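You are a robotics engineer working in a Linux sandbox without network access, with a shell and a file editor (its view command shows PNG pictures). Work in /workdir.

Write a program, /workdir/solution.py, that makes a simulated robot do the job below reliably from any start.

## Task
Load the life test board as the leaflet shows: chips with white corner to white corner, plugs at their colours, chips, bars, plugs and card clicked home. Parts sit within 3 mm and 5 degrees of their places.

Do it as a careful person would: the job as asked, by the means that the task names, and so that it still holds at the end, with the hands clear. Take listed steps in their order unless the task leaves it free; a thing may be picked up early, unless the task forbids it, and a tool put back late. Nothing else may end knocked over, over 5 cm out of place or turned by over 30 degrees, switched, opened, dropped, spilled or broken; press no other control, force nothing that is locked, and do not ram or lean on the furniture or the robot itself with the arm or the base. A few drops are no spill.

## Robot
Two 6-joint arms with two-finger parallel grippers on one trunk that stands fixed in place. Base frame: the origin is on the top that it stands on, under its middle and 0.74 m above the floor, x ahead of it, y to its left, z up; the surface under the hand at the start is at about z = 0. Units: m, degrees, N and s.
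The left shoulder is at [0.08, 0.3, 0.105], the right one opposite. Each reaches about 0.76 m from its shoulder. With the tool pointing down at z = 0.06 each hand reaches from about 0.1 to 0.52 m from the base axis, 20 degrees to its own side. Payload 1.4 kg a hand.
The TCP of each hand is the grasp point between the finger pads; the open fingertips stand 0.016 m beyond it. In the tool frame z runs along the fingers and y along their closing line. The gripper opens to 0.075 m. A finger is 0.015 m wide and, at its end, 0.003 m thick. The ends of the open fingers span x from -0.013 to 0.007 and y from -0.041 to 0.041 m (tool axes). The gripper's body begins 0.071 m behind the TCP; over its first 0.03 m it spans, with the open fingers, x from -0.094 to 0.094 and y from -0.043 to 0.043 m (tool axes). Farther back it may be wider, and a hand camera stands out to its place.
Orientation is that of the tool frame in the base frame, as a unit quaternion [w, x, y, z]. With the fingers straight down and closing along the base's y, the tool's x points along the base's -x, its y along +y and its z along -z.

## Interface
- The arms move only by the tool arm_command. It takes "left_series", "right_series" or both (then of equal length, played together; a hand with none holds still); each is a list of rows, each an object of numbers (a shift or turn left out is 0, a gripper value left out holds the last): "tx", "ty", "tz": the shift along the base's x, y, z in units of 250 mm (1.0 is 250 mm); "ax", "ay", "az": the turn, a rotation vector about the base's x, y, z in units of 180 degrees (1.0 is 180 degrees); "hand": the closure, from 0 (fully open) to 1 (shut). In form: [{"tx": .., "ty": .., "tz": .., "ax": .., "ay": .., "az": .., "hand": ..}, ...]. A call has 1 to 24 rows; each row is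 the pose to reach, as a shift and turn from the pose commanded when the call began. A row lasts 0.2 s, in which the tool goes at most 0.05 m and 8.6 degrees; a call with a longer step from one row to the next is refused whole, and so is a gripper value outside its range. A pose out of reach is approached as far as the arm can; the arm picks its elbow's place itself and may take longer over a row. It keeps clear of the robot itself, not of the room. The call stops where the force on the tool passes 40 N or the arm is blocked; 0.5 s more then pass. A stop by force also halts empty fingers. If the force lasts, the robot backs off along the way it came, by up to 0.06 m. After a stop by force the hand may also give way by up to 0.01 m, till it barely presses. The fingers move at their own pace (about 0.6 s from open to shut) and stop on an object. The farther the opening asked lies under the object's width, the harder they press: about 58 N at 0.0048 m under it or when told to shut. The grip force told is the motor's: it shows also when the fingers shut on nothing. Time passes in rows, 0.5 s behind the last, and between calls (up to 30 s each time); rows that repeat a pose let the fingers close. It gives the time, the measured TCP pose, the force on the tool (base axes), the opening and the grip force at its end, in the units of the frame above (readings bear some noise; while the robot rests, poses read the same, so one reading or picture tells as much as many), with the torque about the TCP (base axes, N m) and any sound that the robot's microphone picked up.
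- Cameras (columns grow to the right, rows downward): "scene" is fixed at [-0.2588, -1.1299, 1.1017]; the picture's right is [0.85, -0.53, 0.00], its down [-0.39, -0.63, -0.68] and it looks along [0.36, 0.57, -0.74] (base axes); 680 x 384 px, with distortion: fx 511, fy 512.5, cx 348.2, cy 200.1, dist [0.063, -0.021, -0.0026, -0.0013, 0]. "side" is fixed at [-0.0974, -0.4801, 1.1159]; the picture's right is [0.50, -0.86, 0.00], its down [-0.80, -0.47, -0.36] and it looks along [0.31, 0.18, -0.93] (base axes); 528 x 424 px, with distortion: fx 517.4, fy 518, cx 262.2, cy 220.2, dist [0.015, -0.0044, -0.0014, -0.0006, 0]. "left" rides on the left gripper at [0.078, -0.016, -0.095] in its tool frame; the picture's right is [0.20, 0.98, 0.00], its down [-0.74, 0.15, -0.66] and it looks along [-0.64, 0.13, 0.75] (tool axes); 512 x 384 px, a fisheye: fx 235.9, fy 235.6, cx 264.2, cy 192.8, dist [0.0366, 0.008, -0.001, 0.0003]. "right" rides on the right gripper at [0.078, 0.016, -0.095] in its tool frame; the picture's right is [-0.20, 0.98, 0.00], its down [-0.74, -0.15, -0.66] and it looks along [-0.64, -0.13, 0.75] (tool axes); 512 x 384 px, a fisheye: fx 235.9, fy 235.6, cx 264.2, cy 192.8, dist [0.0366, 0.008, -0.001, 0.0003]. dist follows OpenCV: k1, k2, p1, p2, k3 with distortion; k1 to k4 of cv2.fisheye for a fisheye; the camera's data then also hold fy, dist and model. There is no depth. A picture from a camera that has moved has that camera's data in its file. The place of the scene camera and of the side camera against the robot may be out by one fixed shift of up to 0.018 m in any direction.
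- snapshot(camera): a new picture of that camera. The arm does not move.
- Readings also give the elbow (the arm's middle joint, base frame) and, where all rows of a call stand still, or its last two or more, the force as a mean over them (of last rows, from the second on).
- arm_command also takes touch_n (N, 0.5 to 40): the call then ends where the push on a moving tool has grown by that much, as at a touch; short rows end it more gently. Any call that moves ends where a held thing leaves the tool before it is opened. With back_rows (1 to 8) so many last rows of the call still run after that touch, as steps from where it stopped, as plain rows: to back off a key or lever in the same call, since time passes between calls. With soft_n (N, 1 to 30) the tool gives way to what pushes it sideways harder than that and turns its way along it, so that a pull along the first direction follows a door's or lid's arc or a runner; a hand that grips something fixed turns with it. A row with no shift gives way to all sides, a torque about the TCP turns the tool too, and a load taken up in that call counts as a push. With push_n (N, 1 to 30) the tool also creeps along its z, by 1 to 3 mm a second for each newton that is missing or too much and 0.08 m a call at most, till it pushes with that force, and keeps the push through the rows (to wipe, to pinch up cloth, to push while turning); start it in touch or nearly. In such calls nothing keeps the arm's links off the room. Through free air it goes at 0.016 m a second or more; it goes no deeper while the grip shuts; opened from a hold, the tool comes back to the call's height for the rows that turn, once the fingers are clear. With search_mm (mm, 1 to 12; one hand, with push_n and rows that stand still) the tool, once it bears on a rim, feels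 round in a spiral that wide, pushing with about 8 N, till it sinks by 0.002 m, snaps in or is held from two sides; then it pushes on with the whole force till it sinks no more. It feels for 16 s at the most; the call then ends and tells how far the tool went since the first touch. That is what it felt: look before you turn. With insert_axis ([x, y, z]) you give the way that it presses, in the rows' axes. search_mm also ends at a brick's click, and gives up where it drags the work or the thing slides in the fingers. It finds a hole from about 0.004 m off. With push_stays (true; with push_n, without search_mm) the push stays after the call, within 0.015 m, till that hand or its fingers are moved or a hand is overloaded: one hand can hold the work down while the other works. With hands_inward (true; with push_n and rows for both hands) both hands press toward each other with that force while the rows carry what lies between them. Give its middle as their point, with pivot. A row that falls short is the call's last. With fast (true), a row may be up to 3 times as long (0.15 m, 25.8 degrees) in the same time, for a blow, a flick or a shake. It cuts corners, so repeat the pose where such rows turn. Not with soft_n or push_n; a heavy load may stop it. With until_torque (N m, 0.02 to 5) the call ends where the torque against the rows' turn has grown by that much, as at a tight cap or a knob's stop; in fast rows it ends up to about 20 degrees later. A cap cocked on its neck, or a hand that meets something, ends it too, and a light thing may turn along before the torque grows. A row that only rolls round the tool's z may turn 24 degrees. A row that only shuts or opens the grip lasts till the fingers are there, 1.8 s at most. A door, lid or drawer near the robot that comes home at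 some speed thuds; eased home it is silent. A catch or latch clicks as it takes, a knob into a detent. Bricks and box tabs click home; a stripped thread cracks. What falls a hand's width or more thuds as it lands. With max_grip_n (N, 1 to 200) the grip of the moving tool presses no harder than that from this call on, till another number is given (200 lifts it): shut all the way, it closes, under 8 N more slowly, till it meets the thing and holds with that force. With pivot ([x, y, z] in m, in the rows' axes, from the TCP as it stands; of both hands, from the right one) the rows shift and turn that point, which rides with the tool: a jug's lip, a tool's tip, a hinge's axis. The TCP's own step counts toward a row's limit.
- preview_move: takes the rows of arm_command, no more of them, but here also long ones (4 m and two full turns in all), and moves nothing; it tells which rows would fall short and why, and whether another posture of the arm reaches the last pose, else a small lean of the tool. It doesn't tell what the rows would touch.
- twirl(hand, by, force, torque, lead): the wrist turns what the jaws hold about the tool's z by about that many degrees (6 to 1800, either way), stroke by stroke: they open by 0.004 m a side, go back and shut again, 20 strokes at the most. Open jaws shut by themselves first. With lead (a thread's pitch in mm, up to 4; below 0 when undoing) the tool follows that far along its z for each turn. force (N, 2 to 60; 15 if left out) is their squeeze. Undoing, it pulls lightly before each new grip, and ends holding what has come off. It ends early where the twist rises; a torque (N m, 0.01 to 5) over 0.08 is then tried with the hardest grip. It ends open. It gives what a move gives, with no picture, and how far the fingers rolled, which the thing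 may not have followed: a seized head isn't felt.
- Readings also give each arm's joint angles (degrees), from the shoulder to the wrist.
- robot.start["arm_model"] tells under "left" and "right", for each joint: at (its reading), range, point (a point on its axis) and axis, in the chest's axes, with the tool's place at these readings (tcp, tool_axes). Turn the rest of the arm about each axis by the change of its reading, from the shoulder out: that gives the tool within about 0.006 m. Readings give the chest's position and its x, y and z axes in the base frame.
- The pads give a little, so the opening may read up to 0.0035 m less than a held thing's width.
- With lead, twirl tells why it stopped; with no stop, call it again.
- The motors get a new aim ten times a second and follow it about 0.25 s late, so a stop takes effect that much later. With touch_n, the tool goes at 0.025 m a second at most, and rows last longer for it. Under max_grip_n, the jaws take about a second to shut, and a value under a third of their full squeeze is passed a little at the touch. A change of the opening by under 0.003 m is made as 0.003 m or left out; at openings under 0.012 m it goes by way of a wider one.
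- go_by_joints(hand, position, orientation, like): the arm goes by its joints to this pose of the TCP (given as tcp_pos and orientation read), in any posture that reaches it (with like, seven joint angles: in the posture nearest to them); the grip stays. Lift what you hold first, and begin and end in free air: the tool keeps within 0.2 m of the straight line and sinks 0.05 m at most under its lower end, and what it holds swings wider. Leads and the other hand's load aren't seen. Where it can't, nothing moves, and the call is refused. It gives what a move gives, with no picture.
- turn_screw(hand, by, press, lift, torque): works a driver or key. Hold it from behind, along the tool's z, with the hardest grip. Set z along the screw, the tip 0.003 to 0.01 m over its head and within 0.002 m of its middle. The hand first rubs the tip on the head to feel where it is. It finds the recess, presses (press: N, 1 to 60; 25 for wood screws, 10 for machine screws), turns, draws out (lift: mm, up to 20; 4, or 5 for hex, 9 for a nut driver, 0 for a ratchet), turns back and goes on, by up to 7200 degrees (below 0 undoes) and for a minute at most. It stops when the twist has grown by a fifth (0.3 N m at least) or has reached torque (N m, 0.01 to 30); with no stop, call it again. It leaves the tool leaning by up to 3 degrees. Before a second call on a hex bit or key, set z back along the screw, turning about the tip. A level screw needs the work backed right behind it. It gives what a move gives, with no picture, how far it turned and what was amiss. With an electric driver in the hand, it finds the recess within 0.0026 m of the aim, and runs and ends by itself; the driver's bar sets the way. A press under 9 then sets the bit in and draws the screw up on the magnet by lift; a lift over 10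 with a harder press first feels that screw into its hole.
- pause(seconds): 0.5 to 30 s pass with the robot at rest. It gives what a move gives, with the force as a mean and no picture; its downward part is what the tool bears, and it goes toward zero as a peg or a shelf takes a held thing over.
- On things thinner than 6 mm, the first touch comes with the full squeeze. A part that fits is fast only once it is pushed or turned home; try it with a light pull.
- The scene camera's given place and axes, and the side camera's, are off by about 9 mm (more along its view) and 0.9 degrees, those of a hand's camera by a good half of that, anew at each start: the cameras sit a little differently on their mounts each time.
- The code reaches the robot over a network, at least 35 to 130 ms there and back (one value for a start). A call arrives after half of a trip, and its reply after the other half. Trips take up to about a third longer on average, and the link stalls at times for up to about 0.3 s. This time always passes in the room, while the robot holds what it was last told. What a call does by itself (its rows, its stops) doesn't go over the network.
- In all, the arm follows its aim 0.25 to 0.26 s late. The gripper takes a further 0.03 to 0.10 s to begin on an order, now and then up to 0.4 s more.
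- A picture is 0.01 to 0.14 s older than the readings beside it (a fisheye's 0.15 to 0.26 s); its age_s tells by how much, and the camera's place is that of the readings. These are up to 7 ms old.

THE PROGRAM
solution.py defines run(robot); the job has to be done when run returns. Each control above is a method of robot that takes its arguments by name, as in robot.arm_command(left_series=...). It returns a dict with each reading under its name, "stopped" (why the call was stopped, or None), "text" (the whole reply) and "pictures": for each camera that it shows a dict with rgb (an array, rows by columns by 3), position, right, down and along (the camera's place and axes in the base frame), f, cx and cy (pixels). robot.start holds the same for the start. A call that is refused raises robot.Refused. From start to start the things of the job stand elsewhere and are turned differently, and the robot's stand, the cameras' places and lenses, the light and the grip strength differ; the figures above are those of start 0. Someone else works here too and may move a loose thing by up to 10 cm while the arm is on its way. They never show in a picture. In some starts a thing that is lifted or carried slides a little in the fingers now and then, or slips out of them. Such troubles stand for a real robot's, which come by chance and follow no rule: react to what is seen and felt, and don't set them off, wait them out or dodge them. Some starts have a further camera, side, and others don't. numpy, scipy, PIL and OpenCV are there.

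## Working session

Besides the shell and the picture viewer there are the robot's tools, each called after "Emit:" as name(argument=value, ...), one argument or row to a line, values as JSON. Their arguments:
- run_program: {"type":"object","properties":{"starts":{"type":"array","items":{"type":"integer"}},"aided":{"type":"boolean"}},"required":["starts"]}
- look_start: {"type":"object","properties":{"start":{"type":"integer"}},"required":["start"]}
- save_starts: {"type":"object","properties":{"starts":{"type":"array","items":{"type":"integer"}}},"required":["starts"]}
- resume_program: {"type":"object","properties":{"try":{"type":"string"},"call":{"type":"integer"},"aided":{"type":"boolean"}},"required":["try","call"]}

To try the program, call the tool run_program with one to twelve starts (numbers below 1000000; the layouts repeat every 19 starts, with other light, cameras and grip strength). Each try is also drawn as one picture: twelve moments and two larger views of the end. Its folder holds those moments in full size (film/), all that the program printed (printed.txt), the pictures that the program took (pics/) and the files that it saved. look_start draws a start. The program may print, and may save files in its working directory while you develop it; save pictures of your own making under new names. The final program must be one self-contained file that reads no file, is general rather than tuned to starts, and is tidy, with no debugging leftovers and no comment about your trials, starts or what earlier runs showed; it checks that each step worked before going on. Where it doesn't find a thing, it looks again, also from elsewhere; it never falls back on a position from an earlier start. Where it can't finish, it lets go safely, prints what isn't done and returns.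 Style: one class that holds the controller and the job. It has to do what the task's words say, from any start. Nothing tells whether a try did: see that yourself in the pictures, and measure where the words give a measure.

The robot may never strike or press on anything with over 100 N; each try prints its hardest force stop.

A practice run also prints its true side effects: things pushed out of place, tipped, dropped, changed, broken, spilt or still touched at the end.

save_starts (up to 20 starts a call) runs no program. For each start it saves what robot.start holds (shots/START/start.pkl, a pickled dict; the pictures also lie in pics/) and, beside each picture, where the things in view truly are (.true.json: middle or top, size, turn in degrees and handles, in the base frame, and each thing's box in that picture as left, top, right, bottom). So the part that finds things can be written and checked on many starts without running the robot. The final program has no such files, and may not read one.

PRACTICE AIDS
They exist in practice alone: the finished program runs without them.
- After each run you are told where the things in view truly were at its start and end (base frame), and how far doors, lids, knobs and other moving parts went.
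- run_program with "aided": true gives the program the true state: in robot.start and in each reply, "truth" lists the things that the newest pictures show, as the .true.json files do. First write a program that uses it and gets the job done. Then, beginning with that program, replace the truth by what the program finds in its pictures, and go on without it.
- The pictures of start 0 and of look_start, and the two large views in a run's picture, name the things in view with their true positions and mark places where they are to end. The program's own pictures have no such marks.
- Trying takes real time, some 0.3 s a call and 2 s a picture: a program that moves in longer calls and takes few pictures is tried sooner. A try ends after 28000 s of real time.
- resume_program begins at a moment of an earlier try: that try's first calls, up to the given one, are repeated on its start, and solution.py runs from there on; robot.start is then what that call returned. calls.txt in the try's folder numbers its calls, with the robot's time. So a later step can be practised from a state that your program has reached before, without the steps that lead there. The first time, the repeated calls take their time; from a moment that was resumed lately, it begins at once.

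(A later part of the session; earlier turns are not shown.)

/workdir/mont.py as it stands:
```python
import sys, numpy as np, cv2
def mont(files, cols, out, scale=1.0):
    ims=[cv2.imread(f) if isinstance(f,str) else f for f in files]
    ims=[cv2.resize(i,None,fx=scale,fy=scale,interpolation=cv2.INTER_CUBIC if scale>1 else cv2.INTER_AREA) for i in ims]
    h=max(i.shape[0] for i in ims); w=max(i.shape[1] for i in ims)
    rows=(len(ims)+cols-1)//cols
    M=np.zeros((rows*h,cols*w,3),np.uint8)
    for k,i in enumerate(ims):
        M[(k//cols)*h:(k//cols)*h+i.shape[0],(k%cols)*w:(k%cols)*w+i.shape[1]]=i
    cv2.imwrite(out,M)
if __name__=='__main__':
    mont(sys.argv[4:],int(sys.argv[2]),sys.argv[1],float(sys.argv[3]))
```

View /workdir/tmp/a.png

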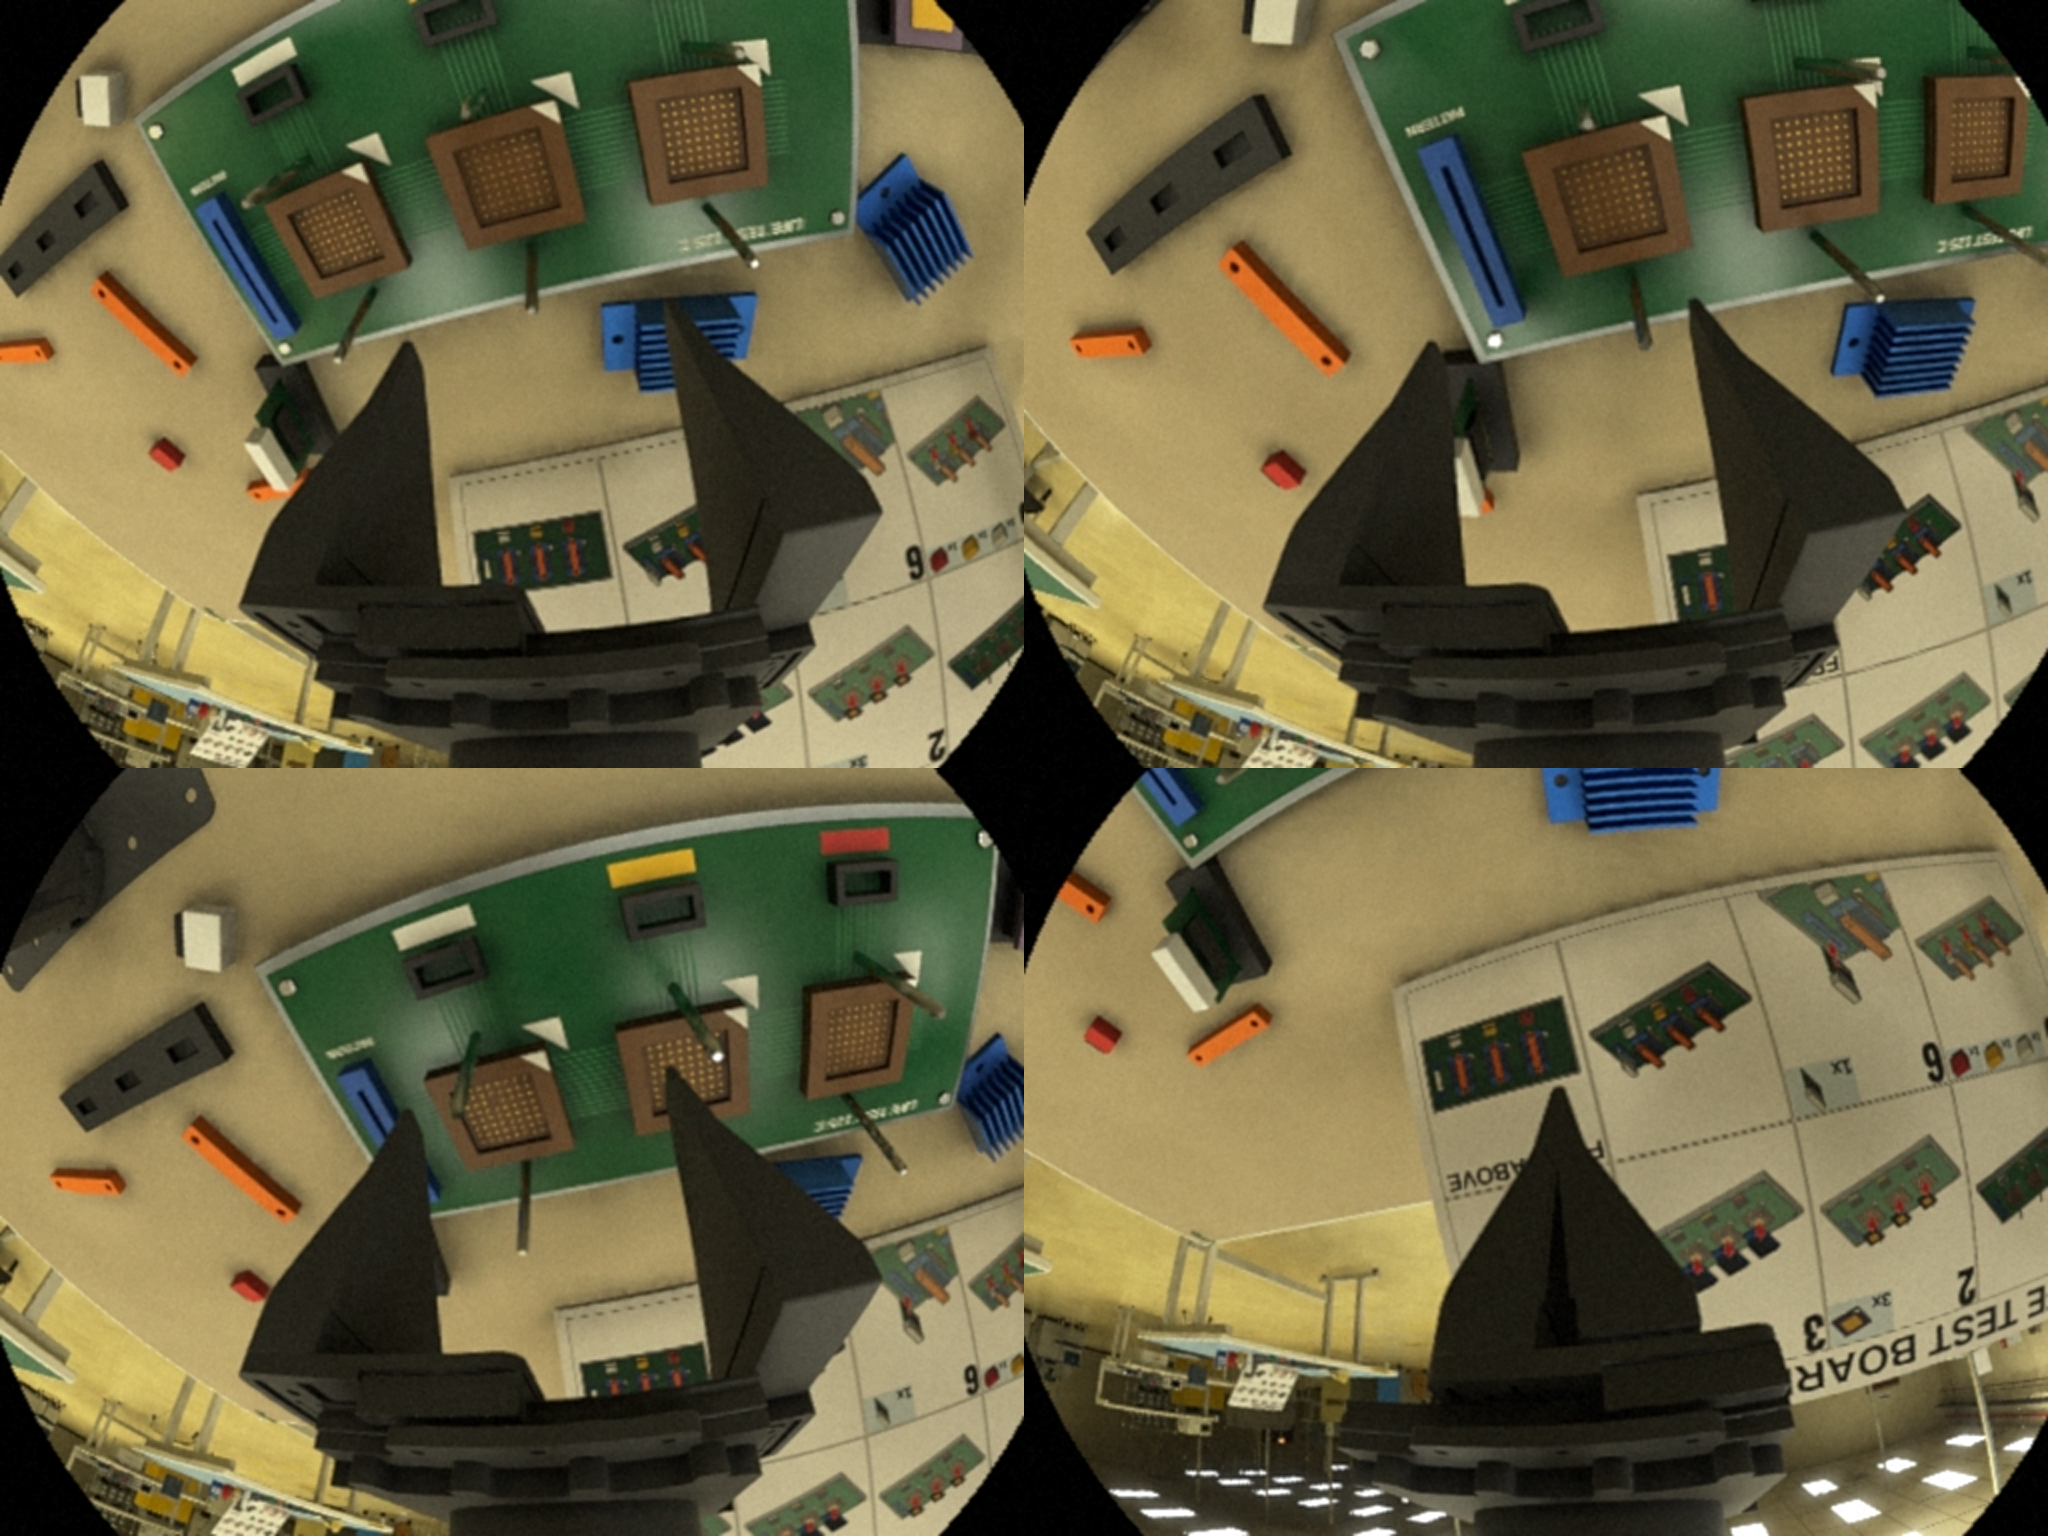

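```bash
cd /workdir; cat > dev/lib0.py <<'E'
import numpy as np, time, pickle, cv2
from scipy.spatial.transform import Rotation as Rot
np.set_printoptions(precision=4,suppress=True,linewidth=170)
def rot(axis,deg): return Rot.from_euler(axis,deg,degrees=True).as_matrix()
def T(R=None,p=(0,0,0)):
    M=np.eye(4); M[:3,3]=p
    if R is not None: M[:3,:3]=R
    return M
def inv(M): return T(M[:3,:3].T,-M[:3,:3].T@M[:3,3])
DOWN=np.diag([-1.,1,-1])
BASE={'left':np.array([.06,.3,.105]),'right':np.array([.06,-.3,.105])}
LO=np.array([-148,-88,2,-88,2,-118.]);HI=np.array([173,118,175,88,178,118.])
def fk(side,q):
    s=1 if side=='right' else -1
    M=T(rot('z',s*q[0]),BASE[side])@T(rot('y',q[1]),(.02,0,0))@T(rot('y',q[2]-90),(0,0,.264))@T(rot('y',q[3]-90),(.245,0,.06))
    M=M@T(rot('x',-s*(q[4]-90)),(0,0,-.074))@T(rot('z',-s*q[5]))@T(DOWN,(-.044,0,-.1663))
    return M
def ik(side,M):
    s=1 if side=='right' else -1
    w=M[:3,3]-.044*M[:3,0]-.1663*M[:3,2]-BASE[side]
    a=np.degrees(np.arctan2(w[1],w[0])); Rz=rot('z',a)
    R=Rz.T@M[:3,:3]@DOWN; w=Rz.T@w
    pitch,yaw,roll=Rot.from_matrix(R).as_euler('YXZ',degrees=True)
    v=w+rot('y',pitch)@[0,0,.074]-[.02,0,0]
    L1,L2=.264,np.hypot(.245,.06); d=np.hypot(v[0],v[2])
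    c=(d*d-L1*L1-L2*L2)/(2*L1*L2)
    if abs(c)>1: return None
    e=np.arccos(c)
    q2=np.degrees(np.arctan2(v[0],v[2])-np.arctan2(L2*np.sin(e),L1+L2*np.cos(e)))
    q3=np.degrees(e+np.arctan2(.06,.245))
    return np.array([s*a,q2,q3,pitch+180-q2-q3,90-s*yaw,-s*roll])
def ok(q,m=1): return q is not None and (q>LO+m).all() and (q<HI-m).all()
def tool(p,yaw=0,pitch=0,lean=0): return T(rot('z',yaw)@rot('y',-pitch)@rot('x',lean)@DOWN,p)
class Dev:
    def __init__(s,robot):
        s.robot=robot; s.r=robot.start; s.log=[]; s.cmd={a:s.pose(a) for a in BASE}
        for a in BASE: s.cmd[a][2,3]+=0.003
    def pose(s,a):
        q=s.r[a+'_orientation']; return T(Rot.from_quat([q[1],q[2],q[3],q[0]]).as_matrix(),s.r[a+'_tcp_pos'])
    def q(s,a): return np.delete(s.r[a+'_joint angles'],2)
    def play(s,a,poses,hand=None,**k):
        while poses:
            part,poses=poses[:24],poses[24:]
            C=s.cmd[a]; rows=[]
            for M in part:
                row=dict(zip(['tx','ty','tz','ax','ay','az'],map(float,np.r_[(M[:3,3]-C[:3,3])/.25,Rot.from_matrix(M[:3,:3]@C[:3,:3].T).as_rotvec()/np.pi])))
                if hand is not None: row['hand']=hand
                rows.append(row)
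            s.r=s.robot.arm_command(**{a+'_series':rows},**k)
            s.cmd[a]=part[-1]
            if s.r['stopped']:
                print('STOP',s.r['stopped']); s.cmd[a]=s.pose(a); return False
        return True
    def line(s,A,B,step=.03,ang=7):
        d=B[:3,3]-A[:3,3]; w=Rot.from_matrix(B[:3,:3]@A[:3,:3].T).as_rotvec()
        n=int(max(1,np.ceil(np.linalg.norm(d)/step),np.ceil(np.degrees(np.linalg.norm(w))/ang)))
        return [T(Rot.from_rotvec(w*i/n).as_matrix()@A[:3,:3],A[:3,3]+d*i/n) for i in range(1,n+1)]
    def go(s,a,M,hand=None,**k):
        q=ik(a,M)
        if not ok(q): print('NO IK',M[:3,3],q); return False
        return s.play(a,s.line(s.cmd[a],M),hand,**k)
    def goj(s,a,M,hand=None,**k):
        q=ik(a,M); q0=ik(a,s.cmd[a])
        if not ok(q): print('NO IK',M[:3,3],q); return False
        n=1
        while True:
            P=[fk(a,q0+(q-q0)*i/n) for i in range(n+1)]
            if all(len(s.line(A,B,.04,8))==1 for A,B in zip(P,P[1:])): break
            n+=1
        return s.play(a,P[1:],hand,**k)
    def snap(s,c,tag=''):
        r=s.robot.snapshot(camera=c)
        s.log.append(dict(cam=c,tag=tag,pic=r['pictures'][c],truth=r.get('truth'),r={k:v for k,v in s.r.items() if k not in('pictures','text','truth')},cmd=dict(s.cmd)))
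        return r['pictures'][c]
    def save(s): pickle.dump(s.log,open('log.pkl','wb'))
def camM(a):
    sg=1 if a=='right' else -1
    r=np.array([-.2*sg,.98,0]);al=np.array([-.64,-.13*sg,.75]);al/=np.linalg.norm(al);r-=al*(r@al);r/=np.linalg.norm(r)
    return T(np.c_[r,np.cross(al,r),al],(.078,.016*sg,-.095))
E
cat > dev/e2.py <<'E'
def run(robot):
    d=Dev(robot)
    R='right';L='left'
    d.go(R,tool((.33,-.28,.14)))
    for p,y,pt in [((.25,-.2,.13),20,10),((.2,-.12,.11),45,0),((.22,-.12,.11),100,0),((.26,-.05,.11),90,0),((.26,-.05,.11),45,10),((.28,.0,.11),45,10),((.30,-.05,.12),-30,0),((.26,-.13,.10),-45,0),((.22,-.1,.10),0,0),((.26,-.11,.085),0,0),((.3,-.11,.10),0,-15),((.3,-.11,.15),0,-15),((.24,-.16,.08),0,0),((.25,-.2,.06),70,0)]:
        if d.goj(R,tool(p,y,pt)): d.snap(R,'board')
    # card and plug, bar
    for p,y,pt in [((.25,-.2,.10),0,0),((.33,-.22,.09),0,0),((.34,-.23,.08),80,0),((.34,-.23,.08),-60,0),((.37,-.398,.08),-20,0),((.37,-.398,.03),-20,0),((.37,-.398,.03),60,0),((.37,-.398,.03),-100,0),((.37,-.398,.08),-20,0),((.264,-.304,.08),17,0),((.27,-.304,.03),17,0),((.18,-.335,.06),17,0),((.137,-.232,.06),40,0),((.137,-.232,.035),57,0),((.25,-.3,.14),0,0)]:
        if d.goj(R,tool(p,y,pt)): d.snap(R,'parts')
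    d.snap('side');d.snap('scene')
    d.go(L,tool((.30,.28,.14)))
    for p,y,pt in [((.23,.222,.06),-4,0),((.222,.222,.04),-4,0),((.212,.222,.04),-94,0),((.25,.2,.1),-30,0),((.331,.156,.06),-52,0),((.331,.156,.05),38,0),((.3,.1,.12),-30,0),((.26,.05,.11),-60,0),((.24,.02,.11),-20,0),((.26,.0,.11),-100,0),((.22,.03,.11),0,0)]:
        if d.goj(L,tool(p,y,pt)): d.snap(L,'left')
    for p,y,pt in [((.33,.1,.18),0,25),((.40,.17,.16),0,25),((.40,.06,.16),0,25),((.40,-.04,.16),0,25),((.44,-.02,.26),0,40),((.44,.08,.26),0,40),((.44,.18,.26),0,40)]:
        if d.goj(L,tool(p,y,pt),hand=1): d.snap(L,'leaf')
    d.save()
E
cat dev/lib0.py dev/e2.py > solution.py; python3 - <<'E'
exec(open('/workdir/dev/lib0.py').read())
import pickle
for s in (0,13):
  d=pickle.load(open(f'/workdir/shots/{s}/start.pkl','rb'))
  for a in BASE:
    q=np.delete(d['arm_model'][a]['at'],2); M=fk(a,q); print(M[:3,3],d[a+'_tcp_pos'],Rot.from_matrix(M[:3,:3]).as_quat(),d[a+'_orientation'],ik(a,M)-q)
    p=d['pictures'][a]; C=T(np.c_[p['right'],p['down'],p['along']],p['position']); print((inv(M)@C)[:3].ravel())
q=[42.4, 11.5, 84.0, 63.4, 88.8, -3.0];print(fk('right',q)[:3,3],Rot.from_matrix(fk('right',q)[:3,:3]).as_quat())
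q=[37.9, 30.8, 51.8, 81.3, 102.1, 36.3];print(fk('right',q)[:3,3],Rot.from_matrix(fk('right',q)[:3,:3]).as_quat())
E
```

```text
[0.3985 0.2938 0.1045] [0.3985, 0.2936, 0.1045] [ 0.0009  1.     -0.0063 -0.0023] [-0.003, 0.001, 1.0, -0.006] [-0. -0.  0. -0.  0. -0.]
[ 0.2043 -0.7388 -0.6422  0.0781  0.9789  0.1541  0.1341 -0.0167 -0.0001 -0.6561  0.7548 -0.0951]
[ 0.394  -0.2951  0.1248] [0.3941, -0.2951, 0.1249] [ 0.0009  0.9998  0.0043 -0.0182] [-0.018, 0.001, 1.0, 0.004] [-0. -0.  0. -0.  0. -0.]
[-0.2013 -0.7393 -0.6425  0.0767  0.9796 -0.1517 -0.1324  0.0173  0.0003 -0.656   0.7548 -0.0949]
[0.3982 0.2947 0.1159] [0.3984, 0.2948, 0.116] [-0.0007  1.     -0.0054 -0.0031] [-0.004, -0.001, 1.0, -0.005] [-0. -0.  0. -0. -0. -0.]
[ 0.2037 -0.7374 -0.6441  0.078   0.979   0.1537  0.1335 -0.0166  0.0006 -0.6577  0.7532 -0.0951]
[ 0.2444 -0.4903  0.1195] [0.2443, -0.4903, 0.1197] [ 0.0012  1.      0.0022 -0.0047] [-0.004, 0.001, 1.0, 0.003] [ 0. -0.  0. -0.  0.  0.]
[-0.2022 -0.7378 -0.644   0.0767  0.9794 -0.1524 -0.1328  0.0176 -0.0001 -0.6576  0.7535 -0.0951]
[ 0.3308 -0.0511  0.1599] [-0.3811  0.9062  0.0714  0.1689]
[ 0.3999 -0.0473  0.1804] [0.001  0.9847 0.0008 0.174 ]
```

Emit:
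run_program(
  starts=[12],
)

```text
start 12: the program ran to its end; ended at 91 s after 94 calls; force stops 0; side effects: none; picture: runs/004_start12/film.png
truly, at the start (base frame, m): heat sink middle [0.389, 0.351, 0.013], turned -115.0 degrees; heat sink middle [0.331, 0.156, 0.013], turned 128.0 degrees; heat sink middle [0.367, 0.014, 0.013], turned -8.0 degrees; ceramic chip middle [0.217, 0.297, 0.017], turned -94.0 degrees; clamp bar middle [0.264, -0.304, 0.006], turned -73.0 degrees; red load plug middle [0.373, -0.398, 0.007], turned -171.0 degrees; ceramic chip middle [0.212, 0.222, 0.017], turned -94.0 degrees; clamp bar middle [0.431, -0.294, 0.006], turned -176.0 degrees; yellow load plug middle [0.002, -0.191, 0.007], turned -109.0 degrees; ceramic chip middle [0.208, 0.148, 0.017], turned -94.0 degrees; clamp bar middle [0.231, -0.474, 0.006], turned 164.0 degrees; white load plug middle [0.137, -0.232, 0.007], turned 147.0 degrees; pattern card middle [0.357, -0.227, 0.032], turned -102.0 degrees; card block middle [0.358, -0.226, 0.007], turned -102.0 degrees; chip stand middle [0.212, 0.222, 0.006], turned -94.0 degrees; plug carrier middle [0.18, -0.335, 0.005], turned -90.0 degrees
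truly, at the end (base frame, m): heat sink middle [0.389, 0.351, 0.013], turned -115.0 degrees; heat sink middle [0.331, 0.156, 0.013], turned 128.0 degrees; heat sink middle [0.367, 0.014, 0.013], turned -8.0 degrees; ceramic chip middle [0.217, 0.297, 0.017], turned -94.0 degrees; clamp bar middle [0.264, -0.304, 0.006], turned -73.0 degrees; red load plug middle [0.373, -0.398, 0.007], turned -171.0 degrees; ceramic chip middle [0.212, 0.222, 0.017], turned -94.0 degrees; clamp bar middle [0.431, -0.294, 0.006], turned -176.0 degrees; yellow load plug middle [0.002, -0.191, 0.007], turned -109.0 degrees; ceramic chip middle [0.208, 0.148, 0.017], turned -94.0 degrees; clamp bar middle [0.231, -0.474, 0.006], turned 164.0 degrees; white load plug middle [0.137, -0.232, 0.007], turned 147.0 degrees; pattern card middle [0.357, -0.228, 0.032], turned -102.0 degrees; plug carrier middle [0.18, -0.335, 0.005], turned -90.0 degrees; card block middle [0.358, -0.226, 0.007], turned -102.0 degrees; board leaflet middle [0.539, 0.056, 0.133], turned -88.0 degrees
NO IK [ 0.3  -0.11  0.15] [30.2696 27.9037 68.3318 96.7943 82.5037 29.4123]
NO IK [ 0.44 -0.02  0.26] None
```

```bash
cd /workdir; ls runs/004_start12; cat > dev/show.py <<'E'
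import sys,pickle,cv2,numpy as np
sys.path.insert(0,'/workdir')
from mont import mont
L=pickle.load(open(sys.argv[1],'rb'))
cols=int(sys.argv[2]);sc=float(sys.argv[3])
idx=[int(a) for a in sys.argv[4:]] or range(len(L))
ims=[]
for i in idx:
    im=L[i]['pic']['rgb'][:,:,::-1].copy(); cv2.putText(im,str(i)+L[i]['tag'],(3,20),0,.6,(255,255,255),2); ims.append(im)
mont(ims,cols,'/workdir/tmp/a.png',sc)
E
python3 dev/show.py runs/004_start12/log.pkl 8 0.5
```

```text
calls.txt
film
film.png
log.pkl
pics
printed.txt
solution.py
```

View /workdir/tmp/a.png

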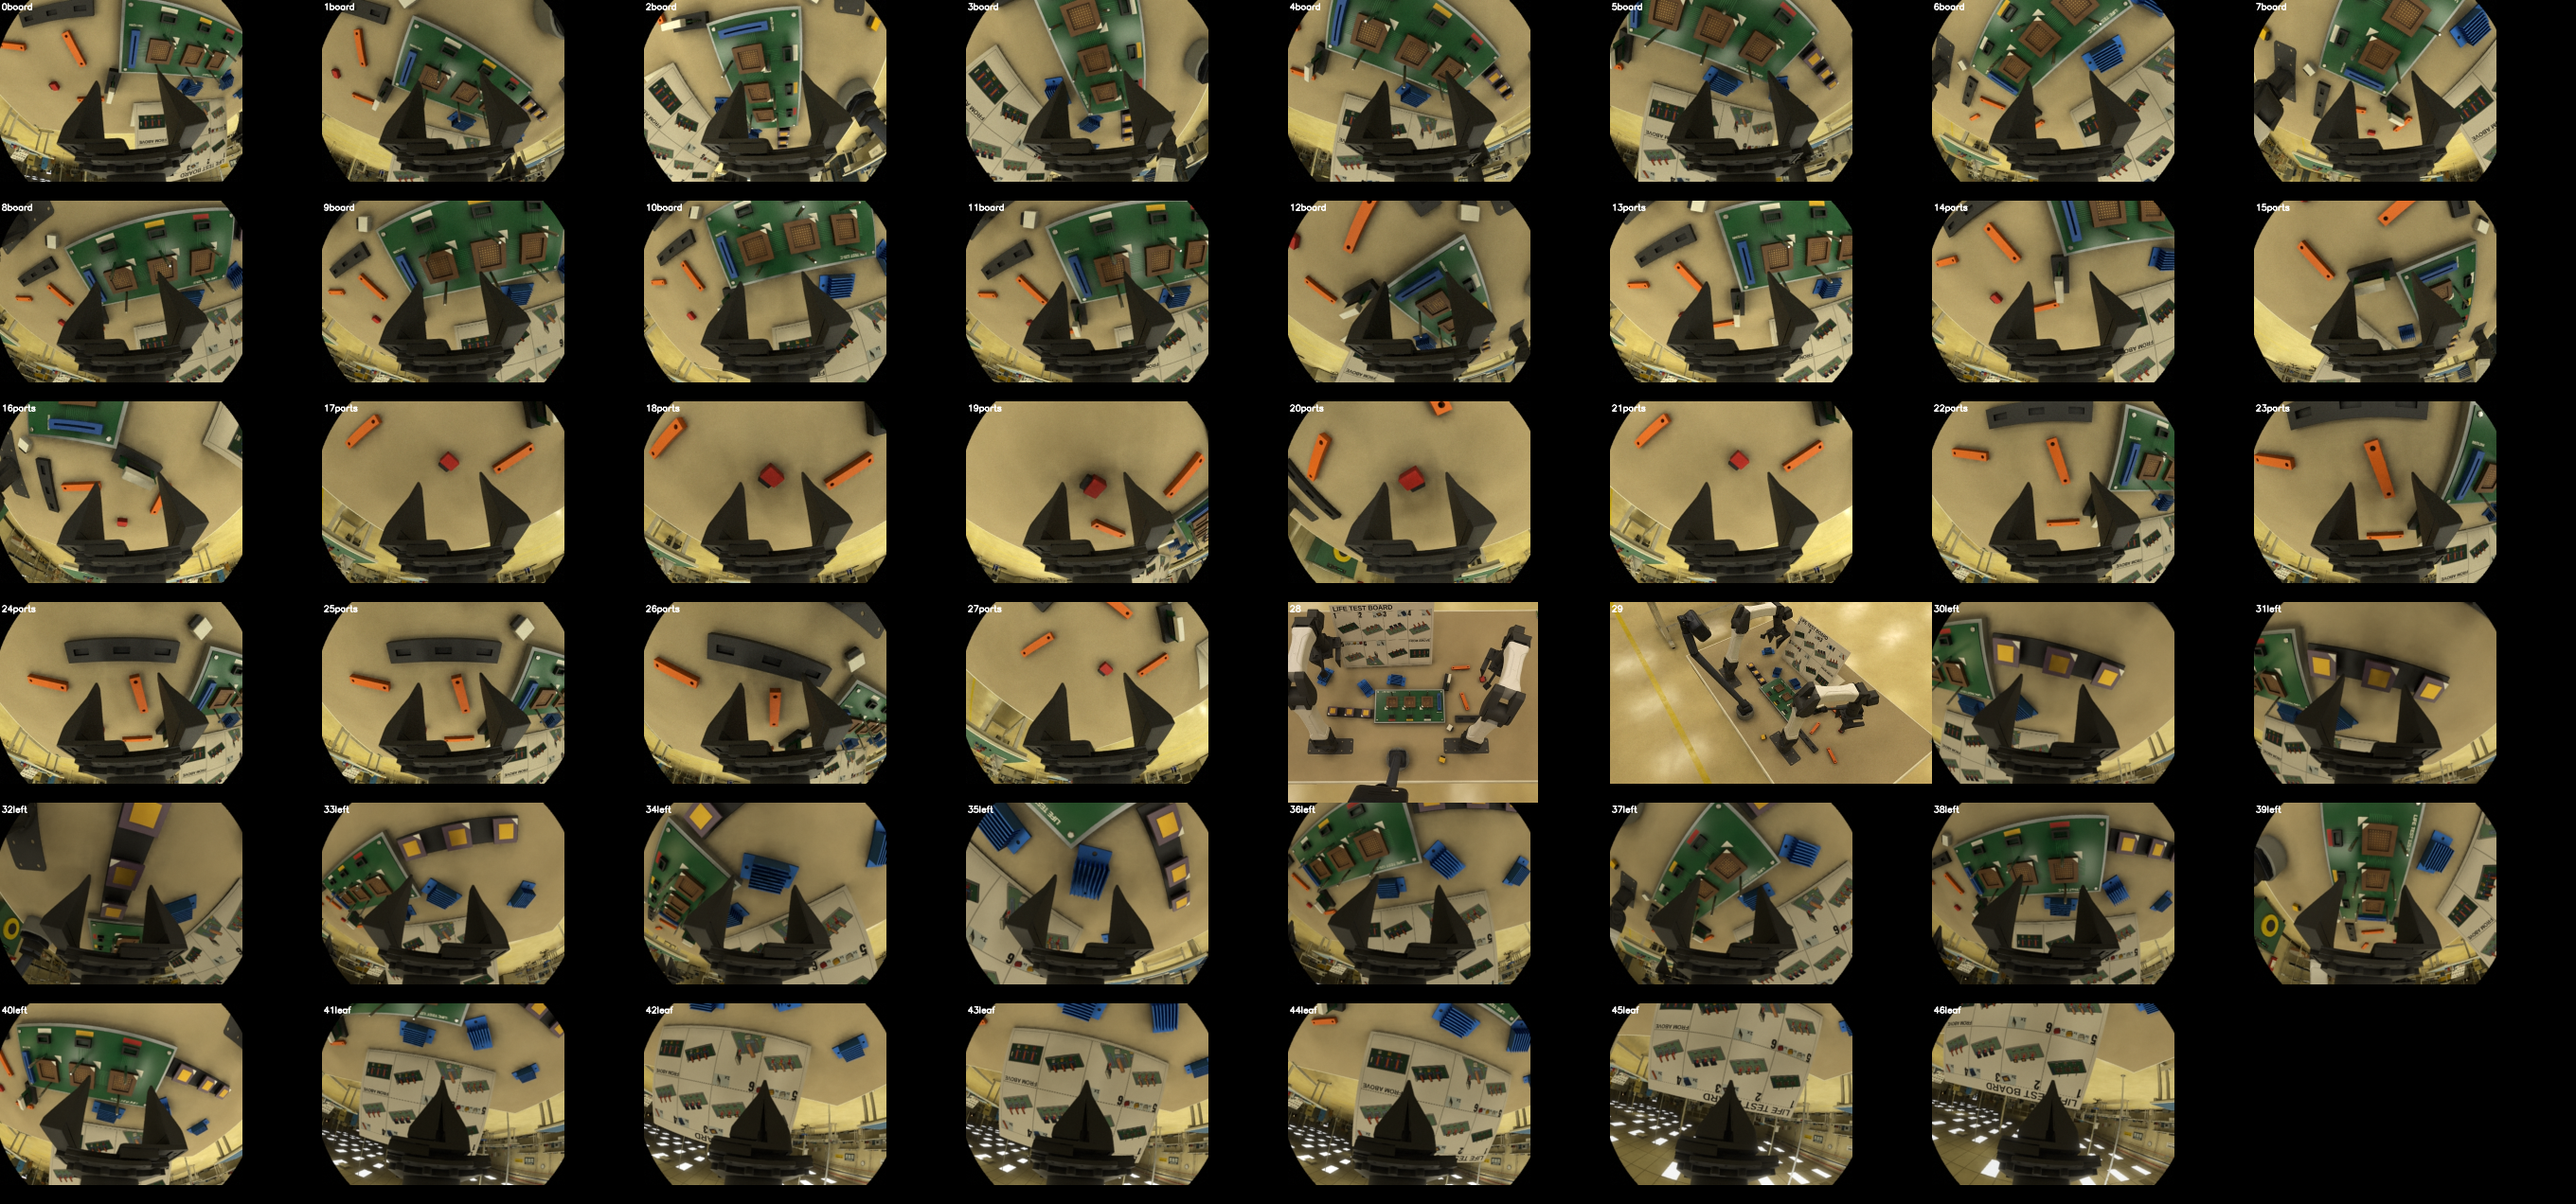

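```bash
cd /workdir; cat > dev/crop.py <<'E'
import sys,pickle,cv2,numpy as np
sys.path.insert(0,'/workdir')
from mont import mont
# usage: log cols scale  i,u,v,w,h[,rot] ...
L=pickle.load(open(sys.argv[1],'rb'))
cols=int(sys.argv[2]);sc=float(sys.argv[3])
ims=[]
for a in sys.argv[4:]:
    a=[int(x) for x in a.split(',')];i,u,v,w,h=a[:5]
    im=L[i]['pic']['rgb'][:,:,::-1][max(0,v-h//2):v+h//2,max(0,u-w//2):u+w//2]
    im=(255*(im/255.)**0.75).astype(np.uint8)
    if len(a)>5: im=im[::-1,::-1]
    ims.append(np.ascontiguousarray(im))
mont(ims,cols,'/workdir/tmp/a.png',sc)
E
python3 dev/crop.py runs/004_start12/log.pkl 2 3 42,180,120,340,200,1 45,250,100,340,200,1 44,290,130,340,200,1 46,180,100,340,200,1
```

```text
(no output)
```

View /workdir/tmp/a.png

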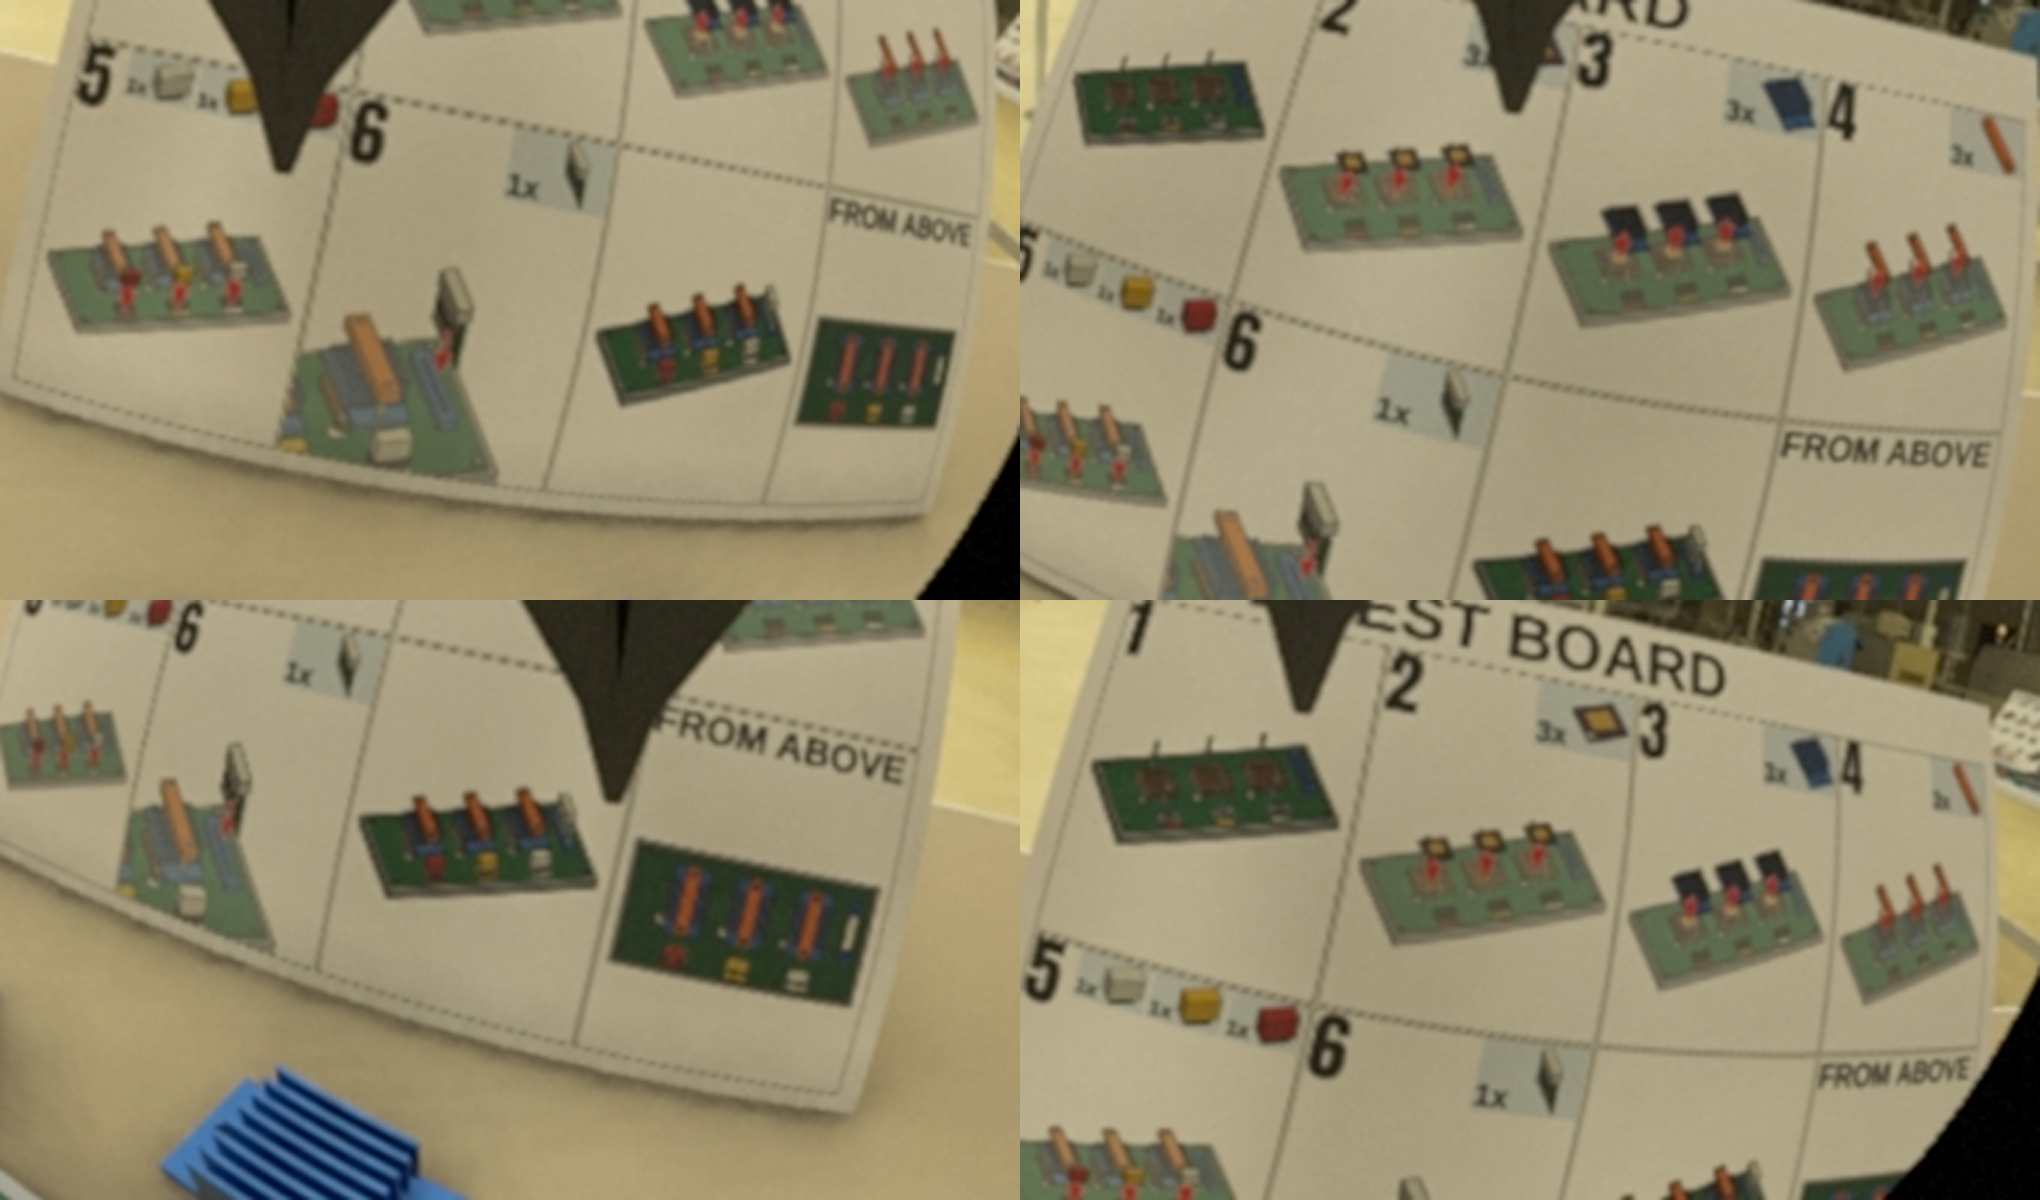

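```bash
cd /workdir; python3 dev/crop.py runs/004_start12/log.pkl 4 4 14,265,160,130,130 15,250,150,130,130 16,280,140,130,130 12,150,195,130,130 18,268,160,130,130 19,270,180,130,130 20,260,165,130,130 23,265,140,130,140 31,270,155,130,130 32,265,155,130,130 34,265,155,130,130 35,262,150,130,130; cp tmp/a.png tmp/b.png
```

```text
(no output)
```

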